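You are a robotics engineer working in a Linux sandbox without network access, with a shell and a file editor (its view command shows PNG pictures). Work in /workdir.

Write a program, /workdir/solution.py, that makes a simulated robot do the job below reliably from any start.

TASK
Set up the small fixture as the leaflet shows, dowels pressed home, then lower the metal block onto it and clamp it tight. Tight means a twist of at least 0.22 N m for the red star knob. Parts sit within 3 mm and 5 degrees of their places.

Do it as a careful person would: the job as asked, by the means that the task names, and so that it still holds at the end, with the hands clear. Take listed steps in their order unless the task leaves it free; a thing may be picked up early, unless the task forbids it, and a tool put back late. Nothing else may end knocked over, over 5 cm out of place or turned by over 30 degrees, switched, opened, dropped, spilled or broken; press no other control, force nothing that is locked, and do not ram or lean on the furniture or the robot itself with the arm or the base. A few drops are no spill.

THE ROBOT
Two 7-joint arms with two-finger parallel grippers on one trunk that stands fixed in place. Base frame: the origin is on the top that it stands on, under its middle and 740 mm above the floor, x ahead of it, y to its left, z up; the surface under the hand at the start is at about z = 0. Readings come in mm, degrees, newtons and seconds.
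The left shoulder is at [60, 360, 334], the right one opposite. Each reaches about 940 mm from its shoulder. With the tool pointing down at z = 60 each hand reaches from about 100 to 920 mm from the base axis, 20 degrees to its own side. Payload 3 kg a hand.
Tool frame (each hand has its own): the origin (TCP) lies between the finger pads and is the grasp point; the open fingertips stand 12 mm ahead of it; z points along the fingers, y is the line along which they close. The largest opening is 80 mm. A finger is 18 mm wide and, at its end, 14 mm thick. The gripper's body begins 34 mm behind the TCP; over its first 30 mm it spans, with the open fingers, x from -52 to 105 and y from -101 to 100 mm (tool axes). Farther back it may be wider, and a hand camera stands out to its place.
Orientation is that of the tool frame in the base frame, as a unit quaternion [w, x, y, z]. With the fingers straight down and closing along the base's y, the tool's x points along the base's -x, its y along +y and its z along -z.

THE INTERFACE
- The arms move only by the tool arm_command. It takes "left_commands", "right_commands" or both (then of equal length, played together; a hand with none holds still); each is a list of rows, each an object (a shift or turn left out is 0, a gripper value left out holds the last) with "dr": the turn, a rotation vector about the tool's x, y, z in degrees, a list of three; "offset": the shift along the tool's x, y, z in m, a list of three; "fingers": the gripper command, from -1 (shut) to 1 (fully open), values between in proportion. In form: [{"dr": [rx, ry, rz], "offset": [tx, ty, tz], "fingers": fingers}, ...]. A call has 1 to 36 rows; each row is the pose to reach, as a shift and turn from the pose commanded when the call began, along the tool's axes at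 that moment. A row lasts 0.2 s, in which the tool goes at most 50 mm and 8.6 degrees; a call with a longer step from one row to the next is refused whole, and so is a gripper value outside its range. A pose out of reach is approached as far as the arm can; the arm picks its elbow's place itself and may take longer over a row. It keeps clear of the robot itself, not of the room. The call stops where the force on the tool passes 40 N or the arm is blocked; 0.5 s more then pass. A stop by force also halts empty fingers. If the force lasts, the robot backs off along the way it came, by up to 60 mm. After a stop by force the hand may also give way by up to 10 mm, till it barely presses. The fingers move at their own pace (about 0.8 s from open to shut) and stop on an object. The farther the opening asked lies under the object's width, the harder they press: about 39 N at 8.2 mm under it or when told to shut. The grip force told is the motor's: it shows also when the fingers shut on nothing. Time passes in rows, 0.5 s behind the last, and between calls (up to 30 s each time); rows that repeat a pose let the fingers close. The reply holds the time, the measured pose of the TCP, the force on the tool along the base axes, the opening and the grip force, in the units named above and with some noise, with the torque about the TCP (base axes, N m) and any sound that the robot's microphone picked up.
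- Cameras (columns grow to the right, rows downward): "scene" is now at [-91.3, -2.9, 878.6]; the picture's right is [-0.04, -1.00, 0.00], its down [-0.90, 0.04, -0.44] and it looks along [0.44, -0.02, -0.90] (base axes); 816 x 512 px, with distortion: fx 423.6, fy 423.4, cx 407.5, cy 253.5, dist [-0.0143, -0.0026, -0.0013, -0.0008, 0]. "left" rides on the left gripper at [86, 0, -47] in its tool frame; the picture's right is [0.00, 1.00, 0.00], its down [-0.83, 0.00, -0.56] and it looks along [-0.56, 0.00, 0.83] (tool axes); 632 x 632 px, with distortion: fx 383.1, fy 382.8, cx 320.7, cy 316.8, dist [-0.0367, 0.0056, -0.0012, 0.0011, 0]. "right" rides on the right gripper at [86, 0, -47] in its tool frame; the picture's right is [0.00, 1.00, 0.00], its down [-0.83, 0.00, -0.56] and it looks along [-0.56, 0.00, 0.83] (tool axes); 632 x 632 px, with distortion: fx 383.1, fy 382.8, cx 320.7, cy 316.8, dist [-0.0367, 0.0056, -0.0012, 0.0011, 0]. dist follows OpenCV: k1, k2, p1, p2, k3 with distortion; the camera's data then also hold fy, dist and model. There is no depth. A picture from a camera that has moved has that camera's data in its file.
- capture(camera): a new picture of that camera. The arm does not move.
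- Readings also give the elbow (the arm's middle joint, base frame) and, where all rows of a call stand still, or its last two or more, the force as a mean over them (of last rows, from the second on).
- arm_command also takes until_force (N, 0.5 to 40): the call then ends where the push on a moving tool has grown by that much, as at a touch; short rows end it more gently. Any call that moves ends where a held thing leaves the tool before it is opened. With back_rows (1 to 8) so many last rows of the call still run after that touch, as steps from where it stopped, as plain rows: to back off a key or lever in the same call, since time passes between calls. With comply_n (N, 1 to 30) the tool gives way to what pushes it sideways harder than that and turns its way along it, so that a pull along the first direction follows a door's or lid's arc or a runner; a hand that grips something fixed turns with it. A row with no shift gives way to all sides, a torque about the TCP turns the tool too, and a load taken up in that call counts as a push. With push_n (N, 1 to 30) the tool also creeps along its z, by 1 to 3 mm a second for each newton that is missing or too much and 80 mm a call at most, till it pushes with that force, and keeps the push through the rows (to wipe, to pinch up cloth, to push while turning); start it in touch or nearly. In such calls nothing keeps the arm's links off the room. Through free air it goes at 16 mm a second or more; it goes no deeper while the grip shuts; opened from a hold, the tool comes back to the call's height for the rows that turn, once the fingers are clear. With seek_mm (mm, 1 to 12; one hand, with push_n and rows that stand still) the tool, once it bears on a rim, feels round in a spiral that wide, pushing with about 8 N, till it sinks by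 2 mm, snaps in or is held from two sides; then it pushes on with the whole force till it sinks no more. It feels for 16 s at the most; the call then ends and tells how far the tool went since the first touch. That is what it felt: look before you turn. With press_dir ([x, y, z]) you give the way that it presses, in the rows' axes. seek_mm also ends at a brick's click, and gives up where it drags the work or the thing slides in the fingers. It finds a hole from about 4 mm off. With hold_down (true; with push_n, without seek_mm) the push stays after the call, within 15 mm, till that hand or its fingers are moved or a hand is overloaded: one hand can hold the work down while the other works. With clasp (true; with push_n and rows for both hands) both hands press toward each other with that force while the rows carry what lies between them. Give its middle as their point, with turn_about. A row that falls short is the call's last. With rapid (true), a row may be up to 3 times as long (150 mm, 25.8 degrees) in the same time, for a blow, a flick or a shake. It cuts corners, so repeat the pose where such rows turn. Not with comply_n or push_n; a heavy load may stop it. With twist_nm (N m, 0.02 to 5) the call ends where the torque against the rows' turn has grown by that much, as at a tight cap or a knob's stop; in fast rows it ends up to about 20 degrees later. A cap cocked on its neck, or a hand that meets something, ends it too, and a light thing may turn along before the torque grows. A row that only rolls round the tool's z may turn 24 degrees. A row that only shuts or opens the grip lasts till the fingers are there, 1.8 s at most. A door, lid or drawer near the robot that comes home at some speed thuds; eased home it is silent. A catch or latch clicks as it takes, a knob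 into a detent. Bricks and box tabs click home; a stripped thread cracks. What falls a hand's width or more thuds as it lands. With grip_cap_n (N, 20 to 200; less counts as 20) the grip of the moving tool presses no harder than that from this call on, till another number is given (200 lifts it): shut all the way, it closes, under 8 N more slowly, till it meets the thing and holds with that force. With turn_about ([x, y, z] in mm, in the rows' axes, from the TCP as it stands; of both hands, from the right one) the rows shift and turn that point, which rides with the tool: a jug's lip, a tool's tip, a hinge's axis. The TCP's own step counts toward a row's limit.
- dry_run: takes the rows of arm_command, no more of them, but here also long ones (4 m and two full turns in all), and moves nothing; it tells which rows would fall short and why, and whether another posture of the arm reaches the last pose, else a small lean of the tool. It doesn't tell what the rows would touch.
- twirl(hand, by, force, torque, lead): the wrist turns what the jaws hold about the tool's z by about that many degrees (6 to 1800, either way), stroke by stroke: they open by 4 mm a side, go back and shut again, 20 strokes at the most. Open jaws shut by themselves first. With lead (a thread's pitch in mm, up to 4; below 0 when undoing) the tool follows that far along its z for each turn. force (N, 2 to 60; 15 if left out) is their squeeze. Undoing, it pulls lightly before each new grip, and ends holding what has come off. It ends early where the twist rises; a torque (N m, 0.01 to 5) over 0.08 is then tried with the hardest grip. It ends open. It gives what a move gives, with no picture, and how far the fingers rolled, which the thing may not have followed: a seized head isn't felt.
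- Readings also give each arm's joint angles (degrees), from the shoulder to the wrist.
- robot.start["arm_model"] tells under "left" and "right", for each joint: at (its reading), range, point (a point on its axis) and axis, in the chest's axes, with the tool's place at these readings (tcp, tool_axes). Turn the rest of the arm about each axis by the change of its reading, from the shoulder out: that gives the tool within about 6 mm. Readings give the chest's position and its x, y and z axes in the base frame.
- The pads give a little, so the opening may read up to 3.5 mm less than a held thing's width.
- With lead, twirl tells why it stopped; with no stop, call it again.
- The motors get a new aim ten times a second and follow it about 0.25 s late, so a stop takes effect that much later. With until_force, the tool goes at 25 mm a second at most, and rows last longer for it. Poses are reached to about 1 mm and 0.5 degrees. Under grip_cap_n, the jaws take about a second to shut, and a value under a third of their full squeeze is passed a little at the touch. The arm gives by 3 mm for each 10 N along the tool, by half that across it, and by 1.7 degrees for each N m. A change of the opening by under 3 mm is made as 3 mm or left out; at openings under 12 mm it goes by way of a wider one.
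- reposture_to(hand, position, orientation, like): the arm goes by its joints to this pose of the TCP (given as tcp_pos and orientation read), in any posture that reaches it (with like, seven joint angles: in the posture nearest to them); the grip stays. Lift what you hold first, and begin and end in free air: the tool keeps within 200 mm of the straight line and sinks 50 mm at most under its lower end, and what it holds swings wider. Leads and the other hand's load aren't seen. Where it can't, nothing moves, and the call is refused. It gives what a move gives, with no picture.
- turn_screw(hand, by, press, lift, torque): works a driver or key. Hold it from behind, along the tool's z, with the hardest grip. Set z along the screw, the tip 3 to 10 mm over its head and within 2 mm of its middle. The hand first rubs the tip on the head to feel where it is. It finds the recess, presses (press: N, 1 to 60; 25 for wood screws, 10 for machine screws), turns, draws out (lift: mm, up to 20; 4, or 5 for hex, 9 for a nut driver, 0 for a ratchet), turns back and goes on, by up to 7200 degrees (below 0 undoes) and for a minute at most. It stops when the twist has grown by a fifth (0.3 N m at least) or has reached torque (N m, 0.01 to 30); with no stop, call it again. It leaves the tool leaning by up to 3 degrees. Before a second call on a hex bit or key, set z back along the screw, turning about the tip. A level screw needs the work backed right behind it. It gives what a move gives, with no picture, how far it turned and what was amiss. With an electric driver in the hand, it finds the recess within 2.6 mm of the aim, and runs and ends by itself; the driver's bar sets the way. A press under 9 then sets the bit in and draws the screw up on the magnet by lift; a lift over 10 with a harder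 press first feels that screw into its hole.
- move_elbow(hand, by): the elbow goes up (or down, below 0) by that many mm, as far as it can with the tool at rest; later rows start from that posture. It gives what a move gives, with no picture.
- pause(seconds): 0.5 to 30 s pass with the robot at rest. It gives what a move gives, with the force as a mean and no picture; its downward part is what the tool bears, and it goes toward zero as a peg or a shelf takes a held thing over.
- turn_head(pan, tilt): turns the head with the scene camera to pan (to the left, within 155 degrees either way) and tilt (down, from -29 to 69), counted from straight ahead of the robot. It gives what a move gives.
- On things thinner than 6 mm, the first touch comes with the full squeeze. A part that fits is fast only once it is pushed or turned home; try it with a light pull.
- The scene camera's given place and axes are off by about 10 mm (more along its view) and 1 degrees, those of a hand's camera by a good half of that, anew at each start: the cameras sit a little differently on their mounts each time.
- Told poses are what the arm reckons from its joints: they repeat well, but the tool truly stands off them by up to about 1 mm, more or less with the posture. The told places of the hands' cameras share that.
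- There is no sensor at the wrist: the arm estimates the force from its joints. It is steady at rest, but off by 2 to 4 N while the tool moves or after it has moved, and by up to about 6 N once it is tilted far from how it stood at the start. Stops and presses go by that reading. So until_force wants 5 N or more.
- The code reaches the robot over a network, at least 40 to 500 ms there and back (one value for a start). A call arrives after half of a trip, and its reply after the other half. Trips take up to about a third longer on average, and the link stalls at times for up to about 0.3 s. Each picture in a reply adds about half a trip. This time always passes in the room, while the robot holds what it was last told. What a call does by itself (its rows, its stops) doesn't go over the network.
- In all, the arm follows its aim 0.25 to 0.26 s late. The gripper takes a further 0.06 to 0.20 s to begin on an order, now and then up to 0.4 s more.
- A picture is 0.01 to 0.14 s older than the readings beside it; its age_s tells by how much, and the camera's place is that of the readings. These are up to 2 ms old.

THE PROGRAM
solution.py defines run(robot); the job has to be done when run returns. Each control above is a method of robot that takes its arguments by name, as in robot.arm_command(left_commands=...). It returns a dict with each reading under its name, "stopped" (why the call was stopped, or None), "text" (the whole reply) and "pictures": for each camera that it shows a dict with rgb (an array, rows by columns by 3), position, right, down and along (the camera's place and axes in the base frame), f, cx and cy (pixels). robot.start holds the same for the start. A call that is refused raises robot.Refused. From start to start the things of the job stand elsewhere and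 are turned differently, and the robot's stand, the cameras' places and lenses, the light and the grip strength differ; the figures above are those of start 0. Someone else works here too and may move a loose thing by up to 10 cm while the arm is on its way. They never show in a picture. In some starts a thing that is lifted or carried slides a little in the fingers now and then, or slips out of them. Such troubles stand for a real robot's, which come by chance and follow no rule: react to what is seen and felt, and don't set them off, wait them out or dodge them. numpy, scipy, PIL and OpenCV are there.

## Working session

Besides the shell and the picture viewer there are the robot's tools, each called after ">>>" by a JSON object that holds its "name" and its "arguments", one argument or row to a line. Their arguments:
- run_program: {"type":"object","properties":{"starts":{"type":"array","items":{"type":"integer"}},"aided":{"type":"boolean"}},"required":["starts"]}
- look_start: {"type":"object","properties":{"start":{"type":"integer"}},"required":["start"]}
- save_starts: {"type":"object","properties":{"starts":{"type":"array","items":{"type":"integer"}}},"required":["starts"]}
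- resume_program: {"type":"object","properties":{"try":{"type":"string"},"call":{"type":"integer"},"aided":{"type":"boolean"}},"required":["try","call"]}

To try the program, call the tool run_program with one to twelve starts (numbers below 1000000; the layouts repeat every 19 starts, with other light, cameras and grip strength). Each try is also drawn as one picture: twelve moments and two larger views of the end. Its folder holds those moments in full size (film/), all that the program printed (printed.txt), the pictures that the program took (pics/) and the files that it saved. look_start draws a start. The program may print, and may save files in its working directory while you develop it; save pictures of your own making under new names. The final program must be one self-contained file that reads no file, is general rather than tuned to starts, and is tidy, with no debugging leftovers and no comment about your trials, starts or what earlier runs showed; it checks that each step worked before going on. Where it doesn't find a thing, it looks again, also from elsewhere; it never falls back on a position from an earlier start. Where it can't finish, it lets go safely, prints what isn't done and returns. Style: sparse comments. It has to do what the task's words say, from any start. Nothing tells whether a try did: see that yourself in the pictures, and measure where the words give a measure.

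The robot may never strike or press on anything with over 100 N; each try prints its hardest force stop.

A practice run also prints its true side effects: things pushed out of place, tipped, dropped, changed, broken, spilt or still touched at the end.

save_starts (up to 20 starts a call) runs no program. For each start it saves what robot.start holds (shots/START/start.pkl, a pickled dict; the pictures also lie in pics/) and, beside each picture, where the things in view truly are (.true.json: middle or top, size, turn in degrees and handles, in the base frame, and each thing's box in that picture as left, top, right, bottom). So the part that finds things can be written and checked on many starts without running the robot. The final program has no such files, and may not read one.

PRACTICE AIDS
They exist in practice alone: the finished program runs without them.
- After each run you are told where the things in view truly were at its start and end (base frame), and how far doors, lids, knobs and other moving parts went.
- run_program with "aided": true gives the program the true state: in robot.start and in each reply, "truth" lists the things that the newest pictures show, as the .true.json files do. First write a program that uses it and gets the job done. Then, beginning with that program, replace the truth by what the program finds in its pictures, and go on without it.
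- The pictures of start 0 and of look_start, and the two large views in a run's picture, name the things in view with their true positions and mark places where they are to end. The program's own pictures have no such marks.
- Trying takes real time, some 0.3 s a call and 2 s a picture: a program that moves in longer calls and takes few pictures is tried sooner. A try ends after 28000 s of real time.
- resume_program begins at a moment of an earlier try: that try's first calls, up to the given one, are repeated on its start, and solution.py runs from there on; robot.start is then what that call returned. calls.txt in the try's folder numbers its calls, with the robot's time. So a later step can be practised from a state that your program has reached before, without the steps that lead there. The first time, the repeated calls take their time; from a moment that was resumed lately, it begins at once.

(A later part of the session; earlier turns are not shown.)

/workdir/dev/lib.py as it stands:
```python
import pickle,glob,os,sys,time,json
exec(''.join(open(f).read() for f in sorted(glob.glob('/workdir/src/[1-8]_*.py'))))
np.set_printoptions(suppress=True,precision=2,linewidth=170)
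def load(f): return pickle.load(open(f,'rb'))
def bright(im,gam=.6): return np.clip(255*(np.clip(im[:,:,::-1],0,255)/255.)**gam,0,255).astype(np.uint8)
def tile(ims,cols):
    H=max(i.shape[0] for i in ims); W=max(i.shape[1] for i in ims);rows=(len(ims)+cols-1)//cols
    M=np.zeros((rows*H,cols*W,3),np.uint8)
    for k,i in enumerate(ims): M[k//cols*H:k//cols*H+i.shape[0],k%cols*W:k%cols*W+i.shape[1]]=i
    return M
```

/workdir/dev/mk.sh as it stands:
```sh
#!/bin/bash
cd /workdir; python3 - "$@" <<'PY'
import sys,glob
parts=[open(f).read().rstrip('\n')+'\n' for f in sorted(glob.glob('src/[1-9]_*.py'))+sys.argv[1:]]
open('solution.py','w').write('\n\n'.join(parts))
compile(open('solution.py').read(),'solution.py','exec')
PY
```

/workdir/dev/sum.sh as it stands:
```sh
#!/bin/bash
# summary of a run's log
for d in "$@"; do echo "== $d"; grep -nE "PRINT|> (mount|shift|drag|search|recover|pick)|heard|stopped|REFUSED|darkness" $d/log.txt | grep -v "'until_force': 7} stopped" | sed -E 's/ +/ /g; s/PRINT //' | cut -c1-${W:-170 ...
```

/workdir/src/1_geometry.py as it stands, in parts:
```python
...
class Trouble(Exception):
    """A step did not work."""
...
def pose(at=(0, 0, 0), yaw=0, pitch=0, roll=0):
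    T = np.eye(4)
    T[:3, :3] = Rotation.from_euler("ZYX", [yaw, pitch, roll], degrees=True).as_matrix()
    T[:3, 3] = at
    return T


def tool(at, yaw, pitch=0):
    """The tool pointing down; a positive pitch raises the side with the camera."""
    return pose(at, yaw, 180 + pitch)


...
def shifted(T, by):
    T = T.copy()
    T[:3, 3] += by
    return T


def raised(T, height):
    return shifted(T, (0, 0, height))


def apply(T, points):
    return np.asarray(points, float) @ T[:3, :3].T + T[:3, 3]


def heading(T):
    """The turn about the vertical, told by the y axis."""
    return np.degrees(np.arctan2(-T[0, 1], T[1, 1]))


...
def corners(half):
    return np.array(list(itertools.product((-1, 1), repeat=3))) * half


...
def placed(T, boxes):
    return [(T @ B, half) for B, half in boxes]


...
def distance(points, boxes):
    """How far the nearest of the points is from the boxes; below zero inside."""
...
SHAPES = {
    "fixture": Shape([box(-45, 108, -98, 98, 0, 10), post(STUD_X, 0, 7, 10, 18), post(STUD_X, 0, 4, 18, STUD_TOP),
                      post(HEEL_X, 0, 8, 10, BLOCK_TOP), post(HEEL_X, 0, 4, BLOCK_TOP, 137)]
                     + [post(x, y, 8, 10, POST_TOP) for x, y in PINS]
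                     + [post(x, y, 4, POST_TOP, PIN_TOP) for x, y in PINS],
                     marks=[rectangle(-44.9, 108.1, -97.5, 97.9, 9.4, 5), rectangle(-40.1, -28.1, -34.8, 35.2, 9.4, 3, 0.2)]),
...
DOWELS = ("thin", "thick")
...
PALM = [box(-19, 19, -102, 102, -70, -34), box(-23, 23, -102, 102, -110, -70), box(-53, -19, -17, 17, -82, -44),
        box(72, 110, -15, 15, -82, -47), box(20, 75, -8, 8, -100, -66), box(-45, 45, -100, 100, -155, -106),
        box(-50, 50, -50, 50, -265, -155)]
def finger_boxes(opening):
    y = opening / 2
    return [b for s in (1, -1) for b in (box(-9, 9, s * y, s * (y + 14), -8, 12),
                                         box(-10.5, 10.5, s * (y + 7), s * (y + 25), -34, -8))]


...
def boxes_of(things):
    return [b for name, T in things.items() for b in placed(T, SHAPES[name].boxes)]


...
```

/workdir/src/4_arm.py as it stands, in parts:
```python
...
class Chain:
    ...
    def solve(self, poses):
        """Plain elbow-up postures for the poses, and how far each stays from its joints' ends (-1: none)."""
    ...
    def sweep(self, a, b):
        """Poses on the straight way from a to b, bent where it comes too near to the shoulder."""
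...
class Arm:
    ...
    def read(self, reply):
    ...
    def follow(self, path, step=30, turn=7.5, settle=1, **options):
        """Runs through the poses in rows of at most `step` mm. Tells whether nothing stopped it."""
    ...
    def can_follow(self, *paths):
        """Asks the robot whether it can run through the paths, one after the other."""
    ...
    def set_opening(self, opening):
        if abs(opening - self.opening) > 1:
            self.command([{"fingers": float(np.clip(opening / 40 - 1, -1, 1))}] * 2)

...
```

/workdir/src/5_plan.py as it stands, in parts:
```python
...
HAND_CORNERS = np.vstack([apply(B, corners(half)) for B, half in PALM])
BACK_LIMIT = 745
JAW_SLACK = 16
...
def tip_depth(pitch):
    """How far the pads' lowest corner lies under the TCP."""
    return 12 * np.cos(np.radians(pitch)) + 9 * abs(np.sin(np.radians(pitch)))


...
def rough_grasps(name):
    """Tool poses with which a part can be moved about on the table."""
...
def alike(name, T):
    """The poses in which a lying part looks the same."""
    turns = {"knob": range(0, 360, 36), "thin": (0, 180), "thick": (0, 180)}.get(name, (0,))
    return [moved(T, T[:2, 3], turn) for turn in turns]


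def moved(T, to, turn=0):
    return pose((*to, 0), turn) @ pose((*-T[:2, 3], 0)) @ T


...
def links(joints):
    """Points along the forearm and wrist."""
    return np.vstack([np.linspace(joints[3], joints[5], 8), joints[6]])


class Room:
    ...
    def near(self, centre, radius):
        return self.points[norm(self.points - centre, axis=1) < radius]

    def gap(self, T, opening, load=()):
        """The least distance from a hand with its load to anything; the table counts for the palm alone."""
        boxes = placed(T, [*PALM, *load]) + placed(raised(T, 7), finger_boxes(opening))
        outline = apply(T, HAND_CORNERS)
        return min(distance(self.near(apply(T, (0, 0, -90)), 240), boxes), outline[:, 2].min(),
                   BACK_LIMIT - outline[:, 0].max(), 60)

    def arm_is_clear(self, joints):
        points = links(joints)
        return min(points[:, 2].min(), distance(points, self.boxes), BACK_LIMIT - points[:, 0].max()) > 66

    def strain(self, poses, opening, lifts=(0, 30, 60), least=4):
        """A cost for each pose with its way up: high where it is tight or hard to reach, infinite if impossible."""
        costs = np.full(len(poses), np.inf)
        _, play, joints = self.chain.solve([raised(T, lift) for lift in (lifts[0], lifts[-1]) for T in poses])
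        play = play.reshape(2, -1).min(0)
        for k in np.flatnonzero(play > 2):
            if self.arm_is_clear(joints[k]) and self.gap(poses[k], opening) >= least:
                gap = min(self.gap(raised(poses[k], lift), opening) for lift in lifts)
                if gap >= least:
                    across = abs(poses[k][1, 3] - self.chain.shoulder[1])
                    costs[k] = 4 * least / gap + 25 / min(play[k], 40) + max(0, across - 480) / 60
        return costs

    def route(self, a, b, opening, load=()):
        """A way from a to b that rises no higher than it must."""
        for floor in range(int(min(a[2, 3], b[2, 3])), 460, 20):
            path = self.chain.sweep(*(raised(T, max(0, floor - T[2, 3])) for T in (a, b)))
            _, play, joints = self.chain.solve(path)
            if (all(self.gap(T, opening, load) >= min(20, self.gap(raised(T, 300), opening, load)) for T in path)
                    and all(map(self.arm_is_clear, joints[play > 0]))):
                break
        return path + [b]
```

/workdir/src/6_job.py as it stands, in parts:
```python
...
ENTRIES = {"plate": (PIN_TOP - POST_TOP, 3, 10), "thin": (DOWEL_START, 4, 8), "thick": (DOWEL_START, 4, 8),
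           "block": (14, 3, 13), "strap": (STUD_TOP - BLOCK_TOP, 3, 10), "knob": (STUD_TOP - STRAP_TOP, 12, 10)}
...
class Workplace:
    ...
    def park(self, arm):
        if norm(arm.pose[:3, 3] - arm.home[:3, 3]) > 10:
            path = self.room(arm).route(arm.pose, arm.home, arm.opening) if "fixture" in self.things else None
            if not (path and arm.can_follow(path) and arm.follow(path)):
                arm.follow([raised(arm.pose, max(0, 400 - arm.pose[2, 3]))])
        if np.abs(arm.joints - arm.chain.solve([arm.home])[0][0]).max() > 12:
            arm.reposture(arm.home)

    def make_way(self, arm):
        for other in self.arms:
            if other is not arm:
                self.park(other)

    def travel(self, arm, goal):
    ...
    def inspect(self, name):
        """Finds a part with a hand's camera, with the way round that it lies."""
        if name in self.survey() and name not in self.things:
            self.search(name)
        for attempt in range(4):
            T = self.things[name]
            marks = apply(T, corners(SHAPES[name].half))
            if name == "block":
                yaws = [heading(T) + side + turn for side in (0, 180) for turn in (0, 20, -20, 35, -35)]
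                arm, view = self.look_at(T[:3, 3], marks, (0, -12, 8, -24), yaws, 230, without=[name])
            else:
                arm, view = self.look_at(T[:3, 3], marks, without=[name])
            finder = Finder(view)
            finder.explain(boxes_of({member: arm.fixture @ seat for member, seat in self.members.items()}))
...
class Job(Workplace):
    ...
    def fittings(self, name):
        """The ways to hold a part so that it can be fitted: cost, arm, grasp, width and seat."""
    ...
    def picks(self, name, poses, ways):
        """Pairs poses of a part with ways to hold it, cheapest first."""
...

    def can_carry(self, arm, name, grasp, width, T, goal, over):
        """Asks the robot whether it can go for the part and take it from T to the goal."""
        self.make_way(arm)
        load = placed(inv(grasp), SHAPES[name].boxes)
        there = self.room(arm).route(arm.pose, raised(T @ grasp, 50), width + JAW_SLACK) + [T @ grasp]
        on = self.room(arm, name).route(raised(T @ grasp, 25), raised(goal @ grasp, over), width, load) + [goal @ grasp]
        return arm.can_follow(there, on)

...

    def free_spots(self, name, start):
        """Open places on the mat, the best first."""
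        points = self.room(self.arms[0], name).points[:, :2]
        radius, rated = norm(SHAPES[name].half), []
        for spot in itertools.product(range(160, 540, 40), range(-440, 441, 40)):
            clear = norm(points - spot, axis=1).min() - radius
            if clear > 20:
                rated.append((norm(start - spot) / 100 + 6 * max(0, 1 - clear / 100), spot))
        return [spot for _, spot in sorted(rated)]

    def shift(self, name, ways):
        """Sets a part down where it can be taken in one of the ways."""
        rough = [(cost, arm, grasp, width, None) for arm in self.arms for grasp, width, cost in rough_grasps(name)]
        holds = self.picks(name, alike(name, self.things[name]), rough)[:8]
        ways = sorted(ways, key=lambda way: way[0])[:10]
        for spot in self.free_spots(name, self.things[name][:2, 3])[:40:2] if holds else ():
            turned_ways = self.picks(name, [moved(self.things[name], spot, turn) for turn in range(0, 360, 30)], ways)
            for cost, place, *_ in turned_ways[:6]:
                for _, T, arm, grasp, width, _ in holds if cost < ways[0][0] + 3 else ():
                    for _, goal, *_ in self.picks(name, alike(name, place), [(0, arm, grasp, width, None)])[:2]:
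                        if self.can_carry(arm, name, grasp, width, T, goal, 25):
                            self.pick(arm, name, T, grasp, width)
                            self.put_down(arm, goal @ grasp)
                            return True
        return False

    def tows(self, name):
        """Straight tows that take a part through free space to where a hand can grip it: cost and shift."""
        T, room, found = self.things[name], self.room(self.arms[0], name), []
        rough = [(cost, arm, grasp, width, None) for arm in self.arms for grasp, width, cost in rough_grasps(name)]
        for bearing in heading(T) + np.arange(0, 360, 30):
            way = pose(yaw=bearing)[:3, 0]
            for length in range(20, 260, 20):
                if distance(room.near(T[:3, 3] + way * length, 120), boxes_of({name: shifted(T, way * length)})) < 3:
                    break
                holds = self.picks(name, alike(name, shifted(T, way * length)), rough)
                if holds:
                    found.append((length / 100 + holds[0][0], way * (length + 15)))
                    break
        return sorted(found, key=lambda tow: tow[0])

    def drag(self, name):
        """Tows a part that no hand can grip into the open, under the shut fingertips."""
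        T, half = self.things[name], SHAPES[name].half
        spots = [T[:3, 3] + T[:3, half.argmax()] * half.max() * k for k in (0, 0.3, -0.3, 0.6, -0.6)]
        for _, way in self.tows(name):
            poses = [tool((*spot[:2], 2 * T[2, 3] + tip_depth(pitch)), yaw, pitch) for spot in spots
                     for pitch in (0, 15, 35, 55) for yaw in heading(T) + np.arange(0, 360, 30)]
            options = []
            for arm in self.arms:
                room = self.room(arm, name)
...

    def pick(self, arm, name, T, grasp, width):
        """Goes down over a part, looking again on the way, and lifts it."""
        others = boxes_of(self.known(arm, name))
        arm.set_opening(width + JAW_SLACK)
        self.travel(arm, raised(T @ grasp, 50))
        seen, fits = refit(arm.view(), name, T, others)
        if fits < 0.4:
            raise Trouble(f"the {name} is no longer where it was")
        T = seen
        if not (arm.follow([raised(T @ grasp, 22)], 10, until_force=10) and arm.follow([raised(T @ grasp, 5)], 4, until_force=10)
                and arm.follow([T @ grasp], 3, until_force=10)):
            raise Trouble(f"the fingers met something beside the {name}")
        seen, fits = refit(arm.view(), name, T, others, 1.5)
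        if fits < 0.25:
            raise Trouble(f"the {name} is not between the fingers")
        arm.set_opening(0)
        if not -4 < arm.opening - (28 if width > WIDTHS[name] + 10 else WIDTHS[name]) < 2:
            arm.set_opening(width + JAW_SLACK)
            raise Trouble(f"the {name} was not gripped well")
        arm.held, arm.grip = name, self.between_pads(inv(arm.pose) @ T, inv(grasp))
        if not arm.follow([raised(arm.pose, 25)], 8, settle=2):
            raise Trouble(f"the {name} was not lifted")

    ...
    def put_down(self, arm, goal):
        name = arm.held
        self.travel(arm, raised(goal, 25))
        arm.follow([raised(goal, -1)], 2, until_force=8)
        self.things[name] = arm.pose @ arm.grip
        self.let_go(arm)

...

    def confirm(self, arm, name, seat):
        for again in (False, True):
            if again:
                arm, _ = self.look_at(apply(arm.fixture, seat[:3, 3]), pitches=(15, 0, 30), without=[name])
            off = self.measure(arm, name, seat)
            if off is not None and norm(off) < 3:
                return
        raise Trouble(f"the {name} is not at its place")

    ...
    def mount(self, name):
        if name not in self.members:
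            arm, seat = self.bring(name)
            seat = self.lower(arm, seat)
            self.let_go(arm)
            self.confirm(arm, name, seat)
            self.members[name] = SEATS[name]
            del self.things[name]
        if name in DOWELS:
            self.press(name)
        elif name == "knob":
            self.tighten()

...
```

```bash
cd /workdir && grep -vE "dry_run:" runs/018_start6/log.txt | grep -E "> (mount|shift|drag|inspect|pick|put_down)|PRINT|<\[" | cut -c1-150 | head -70; grep "dry_run:" runs/018_start6/log.txt | sed -E 's/.*\(row [0-9]+: ([^;]*);.*/\1/' | sort | uniq -c | sort -rn | head
```

```text
 > mount plate
   > inspect plate
    <[ 75.5 138.4   9.2] y45.1>
   > shift plate list
   > drag plate
   > inspect plate
    <[ 52.4 162.6   9.2] y45.1>
   > shift plate list
   > drag plate
   > inspect plate
    <[ 75.3 156.6   9.1] y46.0>
   > shift plate list
   > drag plate
 PRINT trouble: the plate cannot be taken the right way
 > mount plate
   > inspect plate
    <[106.7 149.1   9.2] y47.5>
   > shift plate list
    > pick right plate <[106.7 149.1   9.2] y47.5>
    > put_down right <[ 520.  -400.    15.6] y107.5>
   > inspect plate
    <[ 519.8 -402.4    9.2] y-162.5>
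   > pick right plate <[ 519.8 -402.4    9.2] y-162.5>
   = (right, <[ 0.  0. 59.] y-0.0>)
  > lower right <[ 0.  0. 59.] y-0.0>
    PRINT watch 0.9
    = <[275.   -1.4   0.1] y0.6>
   PRINT short 0.4
   = <[ 0.  0. 59.] y-0.0>
  > confirm right plate <[ 0.  0. 59.] y-0.0>
   PRINT check plate [-0.   0.3  0.9] 0.2 0.94
 > mount thin
   > inspect thin
    <[298.1 194.4   6. ] y60.8>
   > pick right thin <[298.1 194.4   6. ] y60.8>
   = (right, <[ 0.  33.  74.5] y-90.0>)
  > lower right <[ 0.  33.  74.5] y-90.0>
    PRINT watch 0.69
    = <[275.1  -1.2  -0.3] y0.5>
   PRINT short 1.0
   = <[ 0.  33.  75.5] y-90.0>
  > confirm right thin <[ 0.  33.  75.5] y-90.0>
   PRINT check thin [ 0.2  0.3 -2.1] 0.2 0.57
 > mount thick
   > inspect thick
    <[ 211.6 -103.1    8. ] y29.2>
   > shift thick list
   > drag thick
   > inspect thick
    <[ 247.6 -108.7    8. ] y29.2>
   > shift thick list
   > drag thick
   > inspect thick
    <[ 272.2 -112.8    8. ] y29.4>
   > shift thick list
   > drag thick
 PRINT trouble: the thick cannot be taken the right way
 > mount thick
   > inspect thick
    <[ 142.4 -116.1    8. ] y31.1>
   > shift thick list
    > pick right thick <[ 142.4 -116.1    8. ] y31.1>
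    > put_down right <[ 480.  -360.    16.2] y-118.9>
   > inspect thick
    <[ 481.  -361.2    8. ] y152.9>
   > pick right thick <[ 481.  -361.2    8. ] y-27.1>
   = (right, <[  0.  -33.   74.5] y105.0>)
  > lower right <[  0.  -33.   74.5] y105.0>
    PRINT watch 0.85
    = <[276.   -2.1  -0. ] y0.5>
    417 the arm would meet the other arm
     16 the arm would meet the robot's body
```

```bash
cd /workdir && sed -n 195,263p runs/018_start1/log.txt | cut -c1-220; cat dev/t6.py
```

```text
   PRINT check thick [ 0.1  0.1 -3.4] 0.2 0.62
   #164 t340 arm_co l [324.8 -89.7 128.5] f [ 0.5 -0.4  2. ] o 80.1  
   #166 t345 arm_co l [327.6 -82.9 207.9] f [-1.2 -0.9  1. ] o 80.1  
   pic 028 left #167 ([325.0, -82.0, 76.0], -86.0, 1)
   pic 029 left #168 ([325.0, -82.0, 76.0], -86.0, 1)
   PRINT check thick [-1.1  0.4  2.8] 0.2 0.83
 PRINT trouble: the thick is not at its place
 > recover
  #169 t348 arm_co l [328.2 -83.1 257.3] f [-1.4 -1.8  1. ] o 80.1  
 > mount thick
  > bring thick
   > inspect thick
    > survey
     #171 t357 arm_co l [436.  570.4 388.4] f [ 0.1 -0.4  0.7] o 80.1  
     #172 t359 arm_co l [428.7 617.7 400.5] f [ 0.4 -1.   1. ] o 80.1  
     #173 t360 repost l [429.1 617.5 399.6] f [-0.9 -1.4  0.9] o 80.1  
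     pic 030 scene #174 ([325.0, -82.0, 76.0], -86.0, 1)
     = ['thick']
    #177 t371 arm_co r [403.9  52.3 152.9] f [-1.  -2.   0.1] o 80.1  
    #178 t373 arm_co r [400.  108.8 134. ] f [ 0.4 -1.5  0. ] o 80.1  
    pic 031 right #179 ([325.0, -82.0, 76.0], -86.0, 1)
    > survey
     #181 t381 arm_co r [ 437.3 -568.3  379.8] f [-0.5 -0.2  0.4] o 80.1  
     #182 t383 arm_co r [ 428.7 -617.5  400.4] f [-1.1  1.   0. ] o 80.1  
     pic 032 scene #183 ([325.0, -82.0, 76.0], -86.0, 1)
     = ['thick']
    > search thick
     #186 t389 arm_co r [ 353.2 -330.3  295.3] f [-0.1 -2.4  0.3] o 80.1  
     pic 033 right #187 ([325.0, -82.0, 76.0], -86.0, 1)
     #189 t395 arm_co r [ 427.9 -618.5  400.3] f [-0.9 -1.   0.7] o 80.1  
     #192 t400 arm_co l [353.  329.9 296.6] f [-0.8 -0.1  0.1] o 80.1  
     pic 034 left #193 ([325.0, -82.0, 76.0], -86.0, 1)
    #195 t405 arm_co l [428.5 618.5 401. ] f [-0.4 -1.7  1.1] o 80.1  
    #198 t414 arm_co r [239.8  30.1 187.6] f [ 0.9 -1.4  0. ] o 80.1  
    #199 t417 arm_co r [ 93.   65.  121.2] f [-0.3 -0.3 -0.1] o 80.1  
    pic 035 right #200 ([325.0, -82.0, 76.0], -86.0, 1)
    > survey
     #202 t425 arm_co r [ 476.  -471.1  323.5] f [-0.6  0.3  0.1] o 80.1  
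     #203 t428 arm_co r [ 428.8 -618.1  400.1] f [-1.  -0.3 -0.2] o 80.1  
     pic 036 scene #204 ([325.0, -82.0, 76.0], -86.0, 1)
     = ['thick']
    > search thick
     #207 t435 arm_co r [ 352.5 -330.5  294.5] f [ 0.4 -2.1 -0.9] o 80.1  
     pic 037 right #208 ([325.0, -82.0, 76.0], -86.0, 1)
     #210 t440 arm_co r [ 429.2 -618.3  399.5] f [-0.1 -0.3 -0.2] o 80.1  
     #213 t445 arm_co l [354.2 329.  295.9] f [-0.8 -0.8  0.5] o 80.1  
     pic 038 left #214 ([325.0, -82.0, 76.0], -86.0, 1)
     #217 t453 arm_co l [200.5 -23.7 294.6] f [ 0.5 -0.8  0.9] o 80.1  
     pic 039 left #218 ([325.0, -82.0, 76.0], -86.0, 1)
 PRINT trouble: no hand can get there
 > recover
 > mount thick
  > bring thick
   > inspect thick
    > survey
     #220 t463 arm_co l [432.3 576.8 387.7] f [-0.6 -0.9  1.6] o 80.1  
     #221 t464 arm_co l [429.4 617.8 399.8] f [-0.9 -0.3  0.9] o 80.1  
     pic 040 scene #222 ([325.0, -82.0, 76.0], -86.0, 1)
     = ['thick']
 PRINT trouble: no hand can get there
 > recover
 > mount thick
  > bring thick
   > inspect thick
    > survey
     pic 041 scene #223 ([325.0, -82.0, 76.0], -86.0, 1)
     = ['thick']
 PRINT trouble: no hand can get there
 > recover
from lib import *
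exec(open('/workdir/dev/exp_common.py').read())
def layout(s):
    th={}
    for c in ['scene','left','right']:
        th.update(from_truth(json.load(open(f'/workdir/shots/{s}/pics/000_{c}.true.json'))['things']))
    th['fixture']=pose((*FIX[s],0)); return th
if __name__=='__main__':
  for s in range(19):
    class R: start=load(f'shots/{s}/start.pkl')
    arms=[Arm(R,h) for h in('left','right')]
    th=layout(s); F=th['fixture']; out=[]
    t0=time.time()
    for name in('plate','thin','thick','block','strap','knob'):
        if name not in th: continue
        res=[]
        for flip in ((0,180) if name in('plate','block','strap') else (0,)):
            best=(np.inf,'');anypick=False
            for a in arms:
                room=Room(a,{n:T for n,T in th.items() if n!=name})
                for g,c in grasps(name):
                    ps=room.strain([T@g for T in alike(name,th[name]@pose(yaw=flip))],WIDTHS[name]+JAW_SLACK)
                    if not np.isfinite(ps.min()): continue
                    anypick=True
                    S=[F@T@g for T in seats(name)]
                    ss=room.strain(S,WIDTHS[name]+8,(0,30,60,90))
                    tot=c+ps.min()+ss.min()
                    if tot<best[0]: best=(tot,f'{a.side[0]} c{c:.1f} p{ps.min():.1f} s{ss.min():.1f} tilt{angle_between(S[ss.argmin()][:3,2],np.array([0,0,-1.])):.0f} y{heading(S[ss.argmin()]):.0f}')
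            res.append(best[1] or ('MOVE' if anypick else 'DRAG'))
        out.append(f'{name}: '+' | '.join(res))
        th[name]=F@SEATS[name]
    print(s,round(time.time()-t0),'\n   '+'\n   '.join(out),flush=True)
```

```bash
cd /workdir && grep -nE "dry_run:|> (mount|shift|drag|inspect|pick|put_down)" runs/018_start6/log.txt | sed -E 's/^[0-9]+: *//; s/(row [0-9]+), [0-9, ]*, ([0-9]+) \(/\1-\2 (/; s/; short by.*//; s/hand would fall short//' | uniq -c | cut -c1-150 | head -90
```

```text
      1 > mount plate
      1 > inspect plate
      1 dry_run: right : row 5-18 (row 5: the arm would meet the other arm
      1 > shift plate list
      6 dry_run: right : row 10-33 (row 10: the arm would meet the other arm
      1 dry_run: right : row 10-34 (row 10: the arm would meet the other arm
      1 dry_run: right : row 10-33 (row 10: the arm would meet the other arm
      1 dry_run: right : row 10-32 (row 10: the arm would meet the other arm
      1 dry_run: right : row 5-31 (row 5: the arm would meet the other arm
      1 dry_run: right : row 10-35 (row 10: the arm would meet the other arm
      1 dry_run: right : row 5-34 (row 5: the arm would meet the other arm
      2 dry_run: right : row 10-35 (row 10: the arm would meet the other arm
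      2 dry_run: right : row 5-34 (row 5: the arm would meet the other arm
      1 dry_run: right : row 10-35 (row 10: the arm would meet the other arm
      1 dry_run: right : row 5-34 (row 5: the arm would meet the other arm
      2 dry_run: right : row 10-35 (row 10: the arm would meet the other arm
      2 dry_run: right : row 5-34 (row 5: the arm would meet the other arm
      3 dry_run: right : row 10-35 (row 10: the arm would meet the other arm
      2 dry_run: right : row 5-34 (row 5: the arm would meet the other arm
      1 dry_run: right : row 10-35 (row 10: the arm would meet the other arm
      1 dry_run: right : row 5-34 (row 5: the arm would meet the other arm
      2 dry_run: right : row 10-35 (row 10: the arm would meet the other arm
      2 dry_run: right : row 5-34 (row 5: the arm would meet the other arm
      1 dry_run: right : row 10-35 (row 10: the arm would meet the other arm
      1 dry_run: right : row 5-34 (row 5: the arm would meet the other arm
      2 dry_run: right : row 10-35 (row 10: the arm would meet the other arm
      2 dry_run: right : row 5-34 (row 5: the arm would meet the other arm
      3 dry_run: right : row 10-33 (row 10: the arm would meet the other arm
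      1 dry_run: right : row 5-33 (row 5: the arm would meet the other arm
      1 dry_run: right : row 5-32 (row 5: the arm would meet the other arm
      3 dry_run: right : row 10-33 (row 10: the arm would meet the other arm
      1 dry_run: right : row 5-33 (row 5: the arm would meet the other arm
      1 dry_run: right : row 5-32 (row 5: the arm would meet the other arm
      3 dry_run: right : row 10-33 (row 10: the arm would meet the other arm
      1 dry_run: right : row 5-33 (row 5: the arm would meet the other arm
      1 dry_run: right : row 5-32 (row 5: the arm would meet the other arm
      1 dry_run: right : row 10-33 (row 10: the arm would meet the other arm
      1 dry_run: right : row 5-33 (row 5: the arm would meet the other arm
      2 dry_run: right : row 10-33 (row 10: the arm would meet the other arm
      2 dry_run: right : row 5-32 (row 5: the arm would meet the other arm
      6 dry_run: right : row 10-35 (row 10: the arm would meet the other arm
      1 dry_run: right : row 5-34 (row 5: the arm would meet the other arm
      3 dry_run: right : row 10-35 (row 10: the arm would meet the other arm
      1 dry_run: right : row 5-34 (row 5: the arm would meet the other arm
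      1 dry_run: right : row 10-18 (row 10: the arm would meet the other arm
      2 dry_run: right : row 16-18 (row 16: the arm would meet the other arm
      1 dry_run: right : row 5-18 (row 5: the arm would meet the other arm
      2 dry_run: right : row 10-18 (row 10: the arm would meet the other arm
      2 dry_run: right : row 5-18 (row 5: the arm would meet the other arm
      1 dry_run: right : row 10-18 (row 10: the arm would meet the other arm
      2 dry_run: right : row 16-18 (row 16: the arm would meet the other arm
      1 dry_run: right : row 5-18 (row 5: the arm would meet the other arm
      2 dry_run: right : row 10-18 (row 10: the arm would meet the other arm
      2 dry_run: right : row 5-18 (row 5: the arm would meet the other arm
      1 dry_run: right : row 10-18 (row 10: the arm would meet the other arm
      2 dry_run: right : row 16-18 (row 16: the arm would meet the other arm
      1 dry_run: right : row 5-18 (row 5: the arm would meet the other arm
      2 dry_run: right : row 10-18 (row 10: the arm would meet the other arm
      2 dry_run: right : row 5-18 (row 5: the arm would meet the other arm
      1 dry_run: right : row 10-18 (row 10: the arm would meet the other arm
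      2 dry_run: right : row 16-18 (row 16: the arm would meet the other arm
      1 dry_run: right : row 5-18 (row 5: the arm would meet the other arm
      2 dry_run: right : row 10-18 (row 10: the arm would meet the other arm
      2 dry_run: right : row 5-18 (row 5: the arm would meet the other arm
      1 dry_run: right : row 10-18 (row 10: the arm would meet the other arm
      2 dry_run: right : row 16-18 (row 16: the arm would meet the other arm
      1 dry_run: right : row 5-18 (row 5: the arm would meet the other arm
      2 dry_run: right : row 10-18 (row 10: the arm would meet the other arm
      2 dry_run: right : row 5-18 (row 5: the arm would meet the other arm
      1 dry_run: right : row 10-18 (row 10: the arm would meet the other arm
      2 dry_run: right : row 16-18 (row 16: the arm would meet the other arm
      1 dry_run: right : row 5-18 (row 5: the arm would meet the other arm
      2 dry_run: right : row 10-18 (row 10: the arm would meet the other arm
      2 dry_run: right : row 5-18 (row 5: the arm would meet the other arm
      1 dry_run: right : row 10-18 (row 10: the arm would meet the other arm
      2 dry_run: right : row 16-18 (row 16: the arm would meet the other arm
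      1 dry_run: right : row 5-18 (row 5: the arm would meet the other arm
      1 dry_run: right : row 10-18 (row 10: the arm would meet the other arm
      1 dry_run: right : row 10-19 (row 10: the arm would meet the other arm
      2 dry_run: right : row 5-18 (row 5: the arm would meet the other arm
      1 dry_run: right : row 10-18 (row 10: the arm would meet the other arm
      2 dry_run: right : row 16-18 (row 16: the arm would meet the other arm
      1 dry_run: right : row 5-18 (row 5: the arm would meet the other arm
      2 dry_run: right : row 10-18 (row 10: the arm would meet the other arm
      2 dry_run: right : row 5-18 (row 5: the arm would meet the other arm
      1 dry_run: right : row 10-18 (row 10: the arm would meet the other arm
      2 dry_run: right : row 16-18 (row 16: the arm would meet the other arm
      1 dry_run: right : row 5-18 (row 5: the arm would meet the other arm
      2 dry_run: right : row 10-18 (row 10: the arm would meet the other arm
      2 dry_run: right : row 5-18 (row 5: the arm would meet the other arm
```

```bash
cd /workdir && cp -r src dev/src_018 && python3 - <<'E'
import re
p='src/5_plan.py'; s=open(p).read()
a=s.index('    def gap(self'); 
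s=s[:a]+'''    def gap(self, T, opening, load=()):
        """The least distance from a hand with its load to anything; the table does not count for the fingers."""
        boxes = placed(T, [*PALM, *load]) + placed(raised(T, 7), finger_boxes(opening))
        outline = apply(T, np.vstack([HAND_CORNERS, *(apply(B, corners(half)) for B, half in load)]))
        return min(distance(self.near(apply(T, (0, 0, -90)), 240), boxes), outline[:, 2].min(),
                   BACK_LIMIT - outline[:, 0].max(), 60)

    def arm_is_clear(self, joints):
        points = links(joints)
        return min(points[:, 2].min(), distance(points, self.boxes), BACK_LIMIT - points[:, 0].max()) > 66

    def strain(self, poses, opening, lifts=(0, 30, 60), least=4):
        """A cost for each pose with its way up: high where it is tight or hard to reach, infinite if impossible."""
        costs, places = np.full(len(poses), np.inf), np.array(poses)[:, :3, 3]
        _, play, joints = self.chain.solve([raised(T, lift) for lift in (lifts[0], lifts[-1]) for T in poses])
        play = play.reshape(2, -1).min(0)
        own, other = (norm(places[:, :2] - self.chain.shoulder[:2] * (1, side), axis=1) for side in (1, -1))
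        # By swinging its elbow, the arm gets nearer to its foot than in a plain posture.
        play = np.maximum(play, 6 * ((own < 330) & (places[:, 2] < 100)))
        across = np.abs(places[:, 1] - self.chain.shoulder[1])
        for k in np.flatnonzero(play > 2):
            if self.arm_is_clear(joints[k]) and self.gap(poses[k], opening) >= least:
                gap = min(self.gap(raised(poses[k], lift), opening) for lift in lifts)
                if gap >= least:
                    costs[k] = 4 * least / gap + 25 / min(play[k], 40) + max(0, across[k] - 480) / 60 + 2 * (other[k] < 290)
        return costs

    def route(self, a, b, opening, load=()):
        """A way from a to b that rises no higher than it must. A load stays low where it can."""
        path = self.chain.sweep(a, b)
        margins = [min(20, self.gap(raised(T, 300), opening, load)) for T in path]
        heights = np.array([T[2, 3] for T in path])
        if load:
            heights[1:-1] = heights.min()
        for _ in range(22):
            heights = np.minimum(np.maximum.accumulate(heights), np.maximum.accumulate(heights[::-1])[::-1])
            path = [raised(T, z - T[2, 3]) for T, z in zip(path, heights)]
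            _, play, joints = self.chain.solve(path)
            tight = [T[2, 3] < 440 and (self.gap(T, opening, load) < margins[k] or play[k] > 0 and not self.arm_is_clear(joints[k]))
                     for k, T in enumerate(path)]
            if not any(tight):
                break
            heights += 20 * np.array(tight)
        return [raised(T, heights[max(0, k - 1):k + 2].max() - T[2, 3]) for k, T in enumerate(path)] + [b]
'''
open(p,'w').write(s)

p='src/6_job.py'; s=open(p).read()
a=s.index('    def can_carry('); b=s.index('    def free_spots(')
s=s[:a]+'''    def way_to(self, arm, T, width):
        self.make_way(arm)
        return self.room(arm).route(arm.pose, raised(T, 50), width + JAW_SLACK) + [T]

    def holds(self, name, T, ways, tries=12):
        """The picks of a part at T that the robot says it can go for, cheapest first."""
        asked = dict.fromkeys(self.arms, 0)
        for pick in self.picks(name, alike(name, T), ways):
            _, place, arm, grasp, width, _ = pick
            asked[arm] += 1
            if asked[arm] <= tries and arm.can_follow(self.way_to(arm, place @ grasp, width)):
                yield pick

    def can_carry(self, arm, name, grasp, width, T, goal, over):
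        """Asks the robot whether it can go for the part and take it from T to the goal."""
        load = placed(inv(grasp), SHAPES[name].boxes)
        on = self.room(arm, name).route(raised(T @ grasp, 25), raised(goal @ grasp, over), width, load) + [goal @ grasp]
        return arm.can_follow(self.way_to(arm, T @ grasp, width), on)

    def bring(self, name):
        """Picks a part up, first moving it to where it can be taken the right way if need be. Gives arm and seat."""
        ways = self.fittings(name)
        for _ in range(4):
            self.inspect(name)
            for _, T, arm, grasp, width, seat in self.holds(name, self.things[name], ways):
                if self.can_carry(arm, name, grasp, width, T, arm.fixture @ seat, ENTRIES[name][0] + 25):
                    self.pick(arm, name, T, grasp, width)
                    return arm, seat
            for arm in self.arms:
                self.park(arm)
            if not self.shift(name, ways):
                self.drag(name)
        raise Trouble(f"the {name} cannot be taken the right way")

    def rough_ways(self, name):
        return [(cost, arm, grasp, width, None) for arm in self.arms for grasp, width, cost in rough_grasps(name)]

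'''+s[b:]
a=s.index('    def shift('); b=s.index('    def pick(')
s=s[:a]+'''    def shift(self, name, ways):
        """Sets a part down where it can be taken in one of the ways."""
        holds = list(itertools.islice(self.holds(name, self.things[name], self.rough_ways(name)), 5))
        ways, tries = sorted(ways, key=lambda way: way[0])[:10], 0
        for spot in self.free_spots(name, self.things[name][:2, 3])[:40:2] if holds else ():
            turned_ways = self.picks(name, [moved(self.things[name], spot, turn) for turn in range(0, 360, 30)], ways)
            for cost, place, *_ in turned_ways[:6]:
                for _, T, arm, grasp, width, _ in holds if cost < ways[0][0] + 3 else ():
                    for _, goal, *_ in self.picks(name, alike(name, place), [(0, arm, grasp, width, None)])[:1]:
                        if self.can_carry(arm, name, grasp, width, T, goal, 25):
                            self.pick(arm, name, T, grasp, width)
                            self.put_down(arm, goal @ grasp)
                            return True
                        tries += 1
                        if tries > 60:
                            return False
        return False

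    def tows(self, name):
        """Straight tows that take a part through free space to where a hand can grip it, the easiest first."""
        T, room, rough, found = self.things[name], self.room(self.arms[0], name), self.rough_ways(name), []
        for bearing in heading(T) + np.arange(0, 360, 30):
            for length in range(10, 260, 10):
                way = pose(yaw=bearing)[:3, 0] * length
                if distance(room.near(T[:3, 3] + way, 120), boxes_of({name: raised(shifted(T, way), 4)})) < 2:
                    break
                if length % 30 == 10:
                    found += [(length / 60 + pick[0], way) for pick in self.picks(name, alike(name, shifted(T, way)), rough)[:1]]
        for _, way in sorted(found, key=lambda tow: tow[0])[:20]:
            if norm(way) > 20 and any(self.holds(name, shifted(T, way), rough, 2)):
                yield way

    def drag(self, name):
        """Tows a part that no hand can grip into the open, under the shut fingertips."""
        T, half = self.things[name], SHAPES[name].half
        spots = [T[:3, 3] + T[:3, half.argmax()] * half.max() * k for k in (0, 0.3, -0.3, 0.6, -0.6)]
        for way in self.tows(name):
            poses = [tool((*spot[:2], 2 * T[2, 3] + tip_depth(pitch)), yaw, pitch) for spot in spots
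                     for pitch in (0, 15, 35, 55) for yaw in heading(T) + np.arange(0, 360, 30)]
            options = []
            for arm in self.arms:
                room = self.room(arm, name)
                strain = np.max([room.strain([shifted(P, way * t) for P in poses], 0) for t in np.linspace(0, 1, 6)], 0)
                options += [(cost - (P[:3, 3] - T[:3, 3]) @ way / norm(way) / 20, arm, P)
                            for cost, P in zip(strain, poses) if np.isfinite(cost)]
            for _, arm, P in sorted(options, key=lambda option: option[0])[:8]:
                self.make_way(arm)
                if arm.can_follow(self.room(arm).route(arm.pose, raised(P, 25), 0), [P, shifted(P, way)]):
                    arm.set_opening(0)
                    self.travel(arm, raised(P, 25))
                    arm.follow([raised(P, -4)], 2, until_force=6)
                    arm.follow([shifted(arm.pose, way)], 6, push_n=8, press_dir=(-P[2, :3]).tolist())
                    arm.follow([raised(arm.pose, 40)], 8)
                    self.things[name] = shifted(T, way)
                    return
        raise Trouble(f"the {name} lies where no hand can get at it")

'''+s[b:]
s=s.replace('''    def confirm(self, arm, name, seat):
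''','''    def confirm(self, arm, name, seat, slack=3):
''').replace('if off is not None and norm(off) < 3:','if off is not None and norm(off[:2]) < 2.5 and abs(off[2]) < slack:')
s=s.replace('self.confirm(arm, name, seat)\n','self.confirm(arm, name, seat, 7 if name in (*DOWELS, "knob") else 3)\n')
s=s.replace('for attempt in range(4):\n                try:','for attempt in range(6):\n                try:')
open(p,'w').write(s)
E
dev/mk.sh dev/debug.py; grep -h "check knob" runs/01[358]*/log.txt
```

```text
   PRINT check knob [-0.7 -1.1  1.5  0.5 -0.3  0. ] 1.0
    PRINT check knob [-0.2  1.4  1.1 -0.5 -0.   0. ] 0.94
   PRINT check knob [-0.4 -0.5  0.7] 0.3 1.0
   PRINT check knob [-0.1 -0.5  3.4] 0.3 0.88
    PRINT check knob [-0.7 -0.3 -0.3] 0.1 1.0
   PRINT check knob [-0.9 -0.  -0.3] 0.1 1.0
   PRINT check knob [0.7 1.1 3.9] 0.6 1.0
    PRINT check knob [0.9 1.2 1.6] 0.5 1.0
   PRINT check knob [-0.5  0.  -0.3] 0.1 1.0
   PRINT check knob [ 0.6 -1.3  3.8] 0.5 1.0
    PRINT check knob [ 0.2 -1.2  1.4] 0.4 1.0
```

>>> {"name": "run_program", "arguments": {
  "starts": [3,6,7,9,10,11],
  "aided": true
}}

```text
start 3: the program ran to its end; ended at 1494 s after 693 calls; force stops 0; side effects: none; picture: runs/020_start3/film.png
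truly, at the start (base frame, mm): pallet plate middle [293.0, 187.0, 9.0], turned 180.0 degrees; metal block middle [339.0, -334.0, 29.0], turned 104.0 degrees; clamp strap middle [231.0, -277.0, 6.0], turned 8.0 degrees; thin dowel middle [220.0, 1.0, 6.0], turned 38.0 degrees; thick dowel middle [315.0, 24.0, 8.0], turned 113.0 degrees; leaflet middle [587.0, -58.0, 133.0], turned -81.0 degrees; dowel holder middle [415.0, 70.0, 8.0], turned -90.0 degrees
truly, at the end (base frame, mm): pallet plate middle [325.0, -150.0, 59.0], turned -90.0 degrees; metal block middle [325.0, -150.0, 97.0], turned -90.0 degrees; clamp strap middle [380.0, -149.0, 132.0], turned -90.0 degrees; red star knob middle [387.0, -150.0, 150.0], turned 95.0 degrees
trouble: the thick is no longer where it was
trouble: the strap cannot be taken the right way
Done

start 6: the program ran to its end; ended at 1342 s after 510 calls; force stops 0; side effects: none; picture: runs/020_start6/film.png
truly, at the start (base frame, mm): pallet plate middle [76.0, 140.0, 9.0], turned -46.0 degrees; metal block middle [205.0, -197.0, 29.0], turned -11.0 degrees; clamp strap middle [343.0, -392.0, 6.0], turned -141.0 degrees; thin dowel middle [298.0, 193.0, 6.0], turned -25.0 degrees; thick dowel middle [210.0, -104.0, 8.0], turned 30.0 degrees; red star knob middle [375.0, -202.0, 12.0], turned -110.0 degrees; leaflet middle [549.0, -34.0, 133.0], turned -97.0 degrees; dowel holder middle [365.0, 220.0, 8.0], turned -90.0 degrees
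truly, at the end (base frame, mm): pallet plate middle [275.0, 0.0, 59.0], turned -90.0 degrees; metal block middle [274.0, 0.0, 97.0], turned -90.0 degrees; clamp strap middle [330.0, 0.0, 132.0], turned -90.0 degrees; red star knob middle [337.0, 0.0, 150.0], turned 21.0 degrees
Done

start 7: the program ran to its end; ended at 880 s after 316 calls; force stops 1, the hardest at 40 N; side effects: none; picture: runs/020_start7/film.png
truly, at the start (base frame, mm): pallet plate middle [224.0, 247.0, 9.0], turned 134.0 degrees; metal block middle [198.0, -63.0, 29.0], turned 104.0 degrees; clamp strap middle [409.0, -387.0, 6.0], turned -65.0 degrees; thin dowel middle [488.0, 181.0, 6.0], turned 111.0 degrees; thick dowel middle [312.0, 120.0, 8.0], turned 20.0 degrees; red star knob middle [299.0, -225.0, 12.0], turned 30.0 degrees; leaflet middle [584.0, -116.0, 133.0], turned -95.0 degrees; dowel holder middle [415.0, 170.0, 8.0], turned -90.0 degrees
truly, at the end (base frame, mm): pallet plate middle [325.0, -50.0, 59.0], turned -90.0 degrees; metal block middle [325.0, -49.0, 97.0], turned -90.0 degrees; clamp strap middle [379.0, -50.0, 132.0], turned -90.0 degrees; red star knob middle [387.0, -50.0, 150.0], turned 102.0 degrees
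solution.py:76: RuntimeWarning: invalid value encountered in divide
  return np.c_[a + (b - a) * t, np.tile((b - a) / norm(b - a), (n, 1))]
Done

start 9: the program ran to its end; ended at 877 s after 330 calls; force stops 0; side effects: none; picture: runs/020_start9/film.png
truly, at the start (base frame, mm): pallet plate middle [124.0, 135.0, 9.0], turned -158.0 degrees; metal block middle [124.0, -136.0, 29.0], turned 171.0 degrees; clamp strap middle [445.0, -322.0, 6.0], turned -162.0 degrees; thin dowel middle [442.0, 173.0, 6.0], turned 157.0 degrees; thick dowel middle [287.0, 338.0, 8.0], turned 83.0 degrees; red star knob middle [264.0, -212.0, 12.0], turned 113.0 degrees; dowel holder middle [415.0, 270.0, 8.0], turned -90.0 degrees; leaflet middle [604.0, 91.0, 133.0], turned -86.0 degrees
truly, at the end (base frame, mm): pallet plate middle [325.0, 50.0, 59.0], turned -90.0 degrees; metal block middle [325.0, 49.0, 97.0], turned -90.0 degrees; clamp strap middle [380.0, 50.0, 132.0], turned -90.0 degrees; red star knob middle [387.0, 50.0, 150.0], turned -38.0 degrees
Done

start 10: the program ran to its end; ended at 834 s after 321 calls; force stops 0; side effects: none; picture: runs/020_start10/film.png
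truly, at the start (base frame, mm): pallet plate middle [180.0, 201.0, 9.0], turned 161.0 degrees; metal block middle [83.0, -196.0, 29.0], turned -130.0 degrees; clamp strap middle [344.0, -240.0, 6.0], turned -97.0 degrees; thin dowel middle [312.0, 399.0, 6.0], turned -95.0 degrees; thick dowel middle [295.0, 190.0, 8.0], turned 59.0 degrees; red star knob middle [444.0, -191.0, 12.0], turned -41.0 degrees; leaflet middle [515.0, 89.0, 133.0], turned -90.0 degrees
truly, at the end (base frame, mm): pallet plate middle [275.0, 0.0, 59.0], turned -90.0 degrees; metal block middle [275.0, 0.0, 97.0], turned -90.0 degrees; clamp strap middle [330.0, 0.0, 132.0], turned -90.0 degrees; red star knob middle [337.0, 0.0, 150.0], turned -119.0 degrees
Done

start 11: the program ran to its end; ended at 898 s after 406 calls; force stops 0; side effects: none; picture: runs/020_start11/film.png
truly, at the start (base frame, mm): pallet plate middle [155.0, 179.0, 9.0], turned -104.0 degrees; metal block middle [219.0, -314.0, 29.0], turned -59.0 degrees; clamp strap middle [352.0, -403.0, 6.0], turned 81.0 degrees; thin dowel middle [478.0, -48.0, 6.0], turned 128.0 degrees; thick dowel middle [476.0, 53.0, 8.0], turned 0.0 degrees; red star knob middle [559.0, -439.0, 12.0], turned -4.0 degrees; leaflet middle [612.0, -82.0, 133.0], turned -92.0 degrees; dowel holder middle [415.0, 120.0, 8.0], turned -90.0 degrees
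truly, at the end (base frame, mm): pallet plate middle [325.0, -100.0, 59.0], turned -90.0 degrees; metal block middle [325.0, -100.0, 97.0], turned -90.0 degrees; clamp strap middle [380.0, -100.0, 132.0], turned -90.0 degrees; red star knob middle [387.0, -100.0, 150.0], turned 23.0 degrees
Done
```

```bash
cd /workdir; for s in 3 6 7; do W=150 dev/sum.sh runs/020_start$s | grep -vE "watch|short|check|TOUCH|snap"; done; for s in 3 6 7 9 10 11; do echo $s $(grep -c dry_run: runs/020_start$s/log.txt) $(grep -c "> shift" runs/020_start$s/log.txt) $(grep -c "> drag" runs/020_start$s/log.txt); done
```

```text
== runs/020_start3
32: > mount plate
43: > pick left plate <[293.6 187.6 9.1] y-90.3>
78: > mount thin
94: > shift thin list
95: > pick left thin <[220.9 1.7 6. ] y-58.2>
128: > pick left thin <[200.4 80.9 6. ] y-56.4>
182: > mount thick
200: > pick right thick <[315.3 24.7 8. ] y112.2>
206: trouble: the thick is no longer where it was
207: > recover
209: > mount thick
225: > pick right thick <[315.6 24.9 8. ] y113.4>
283: > mount block
295: darkness [13.7 12.5 11.2 12.7]
297: > pick right block <[ 338.3 -333.4 29. ] y-165.0>
333: > mount strap
345: > shift strap list
351: > drag strap
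395: > shift strap list
421: > drag strap
447: > search strap
478: > shift strap list
504: > drag strap
542: > shift strap list
568: > drag strap
576: trouble: the strap cannot be taken the right way
577: > recover
579: > mount strap
605: > pick left strap <[ 266. -303.5 6. ] y105.7>
640: > mount knob
653: > shift knob list
656: > pick right knob <[ 170.8 -477.4 11.5] y5.6>
686: > pick right knob <[ 478.8 -400.8 11.5] y96.3>
734: #660 t1441 twirl l [ 386.6 -149.8 156.1] f [ 0.6 0.5 -0.1] o 58.0 {'by': 720, 'force': 20, 'torque': 0.225, 'lead': 1.25} fingers rolled: 1.0 | s
759: twists [17. 16. 16.] [-7. 18. 12. 27. 48. 30. 38. 28. 18. 31. 37. 29. 25. 14. -5. 1. 17. 42. 49. 45.]
772: Done
== runs/020_start6
32: > mount plate
47: > shift plate list
65: > drag plate
85: > shift plate list
103: > pick right plate <[ 89. 143.1 8.9] y47.3>
134: > pick right plate <[ 519.9 -403. 9. ] y-162.5>
169: > mount thin
182: > pick right thin <[298.6 194.1 6. ] y60.4>
252: > mount thick
266: > shift thick list
268: > drag thick
288: > shift thick list
290: > drag thick
310: > shift thick list
311: > pick left thick <[163.8 -85. 8. ] y28.2>
342: > pick left thick <[240.3 201.7 8. ] y16.7>
395: > mount block
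408: darkness [ 0.2 0.4 -0.1 0. ]
410: > pick left block <[ 205.7 -197.2 29.1] y77.0>
444: > mount strap
457: > pick right strap <[ 342.6 -394.6 6.1] y-50.2>
491: > mount knob
505: > pick left knob <[ 375.5 -203.5 11.5] y16.4>
546: #467 t1100 arm_co l [334.7 0.4 161. ] f [-0.6 -1.6 4. ] o 38.4 {'push_n': 8, 'seek_mm': 4, 'press_dir': [-0.00599922010138682, 6.599142111525502e
569: #486 t1308 twirl r [337.1 -0.4 152.1] f [-0.7 0.5 -0.6] o 55.5 {'by': 720, 'force': 20, 'torque': 0.225, 'lead': 1.25} fingers rolled: 2.0 | stro
585: twists [14. 12. 12.] [20. 26. 12. 33. 55. 21. 39. 13. 47. 39. 64.]
598: Done
== runs/020_start7
31: > mount plate
42: > pick right plate <[224.7 246.9 9.3] y-136.5>
77: > mount thin
88: > pick left thin <[489.2 181.6 6. ] y102.1>
146: > mount thick
161: > pick left thick <[310.3 121.3 8. ] y26.7>
216: > mount block
228: darkness [9.9 9.2 8.6 9.4]
230: > pick left block <[198.2 -62.7 29.1] y-166.0>
265: > mount strap
277: > pick right strap <[ 407.2 -387.3 6. ] y24.6>
311: > mount knob
322: > pick right knob <[ 297.3 -225.3 11.5] y83.5>
347: #276 t628 arm_co r [385.4 -50.2 161.7] f [ 0.7 -0.7 0.5] o 38.4 {'until_force': 10} stopped in row 11 (right hand): the force on the tool passed 
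369: #294 t834 twirl l [387. -49.9 155.7] f [ 0.3 -1.8 -1.2] o 58.1 {'by': 720, 'force': 20, 'torque': 0.225, 'lead': 1.25} fingers rolled: 2.0 | stro
383: twists [-1. -2. -1.] [ 5. 18. 34. 33. 47. 36. 34. 56. 55.]
396: Done
3 174 6 4
6 37 5 3
7 2 0 0
9 0 1 1
10 0 0 0
11 16 2 0
```

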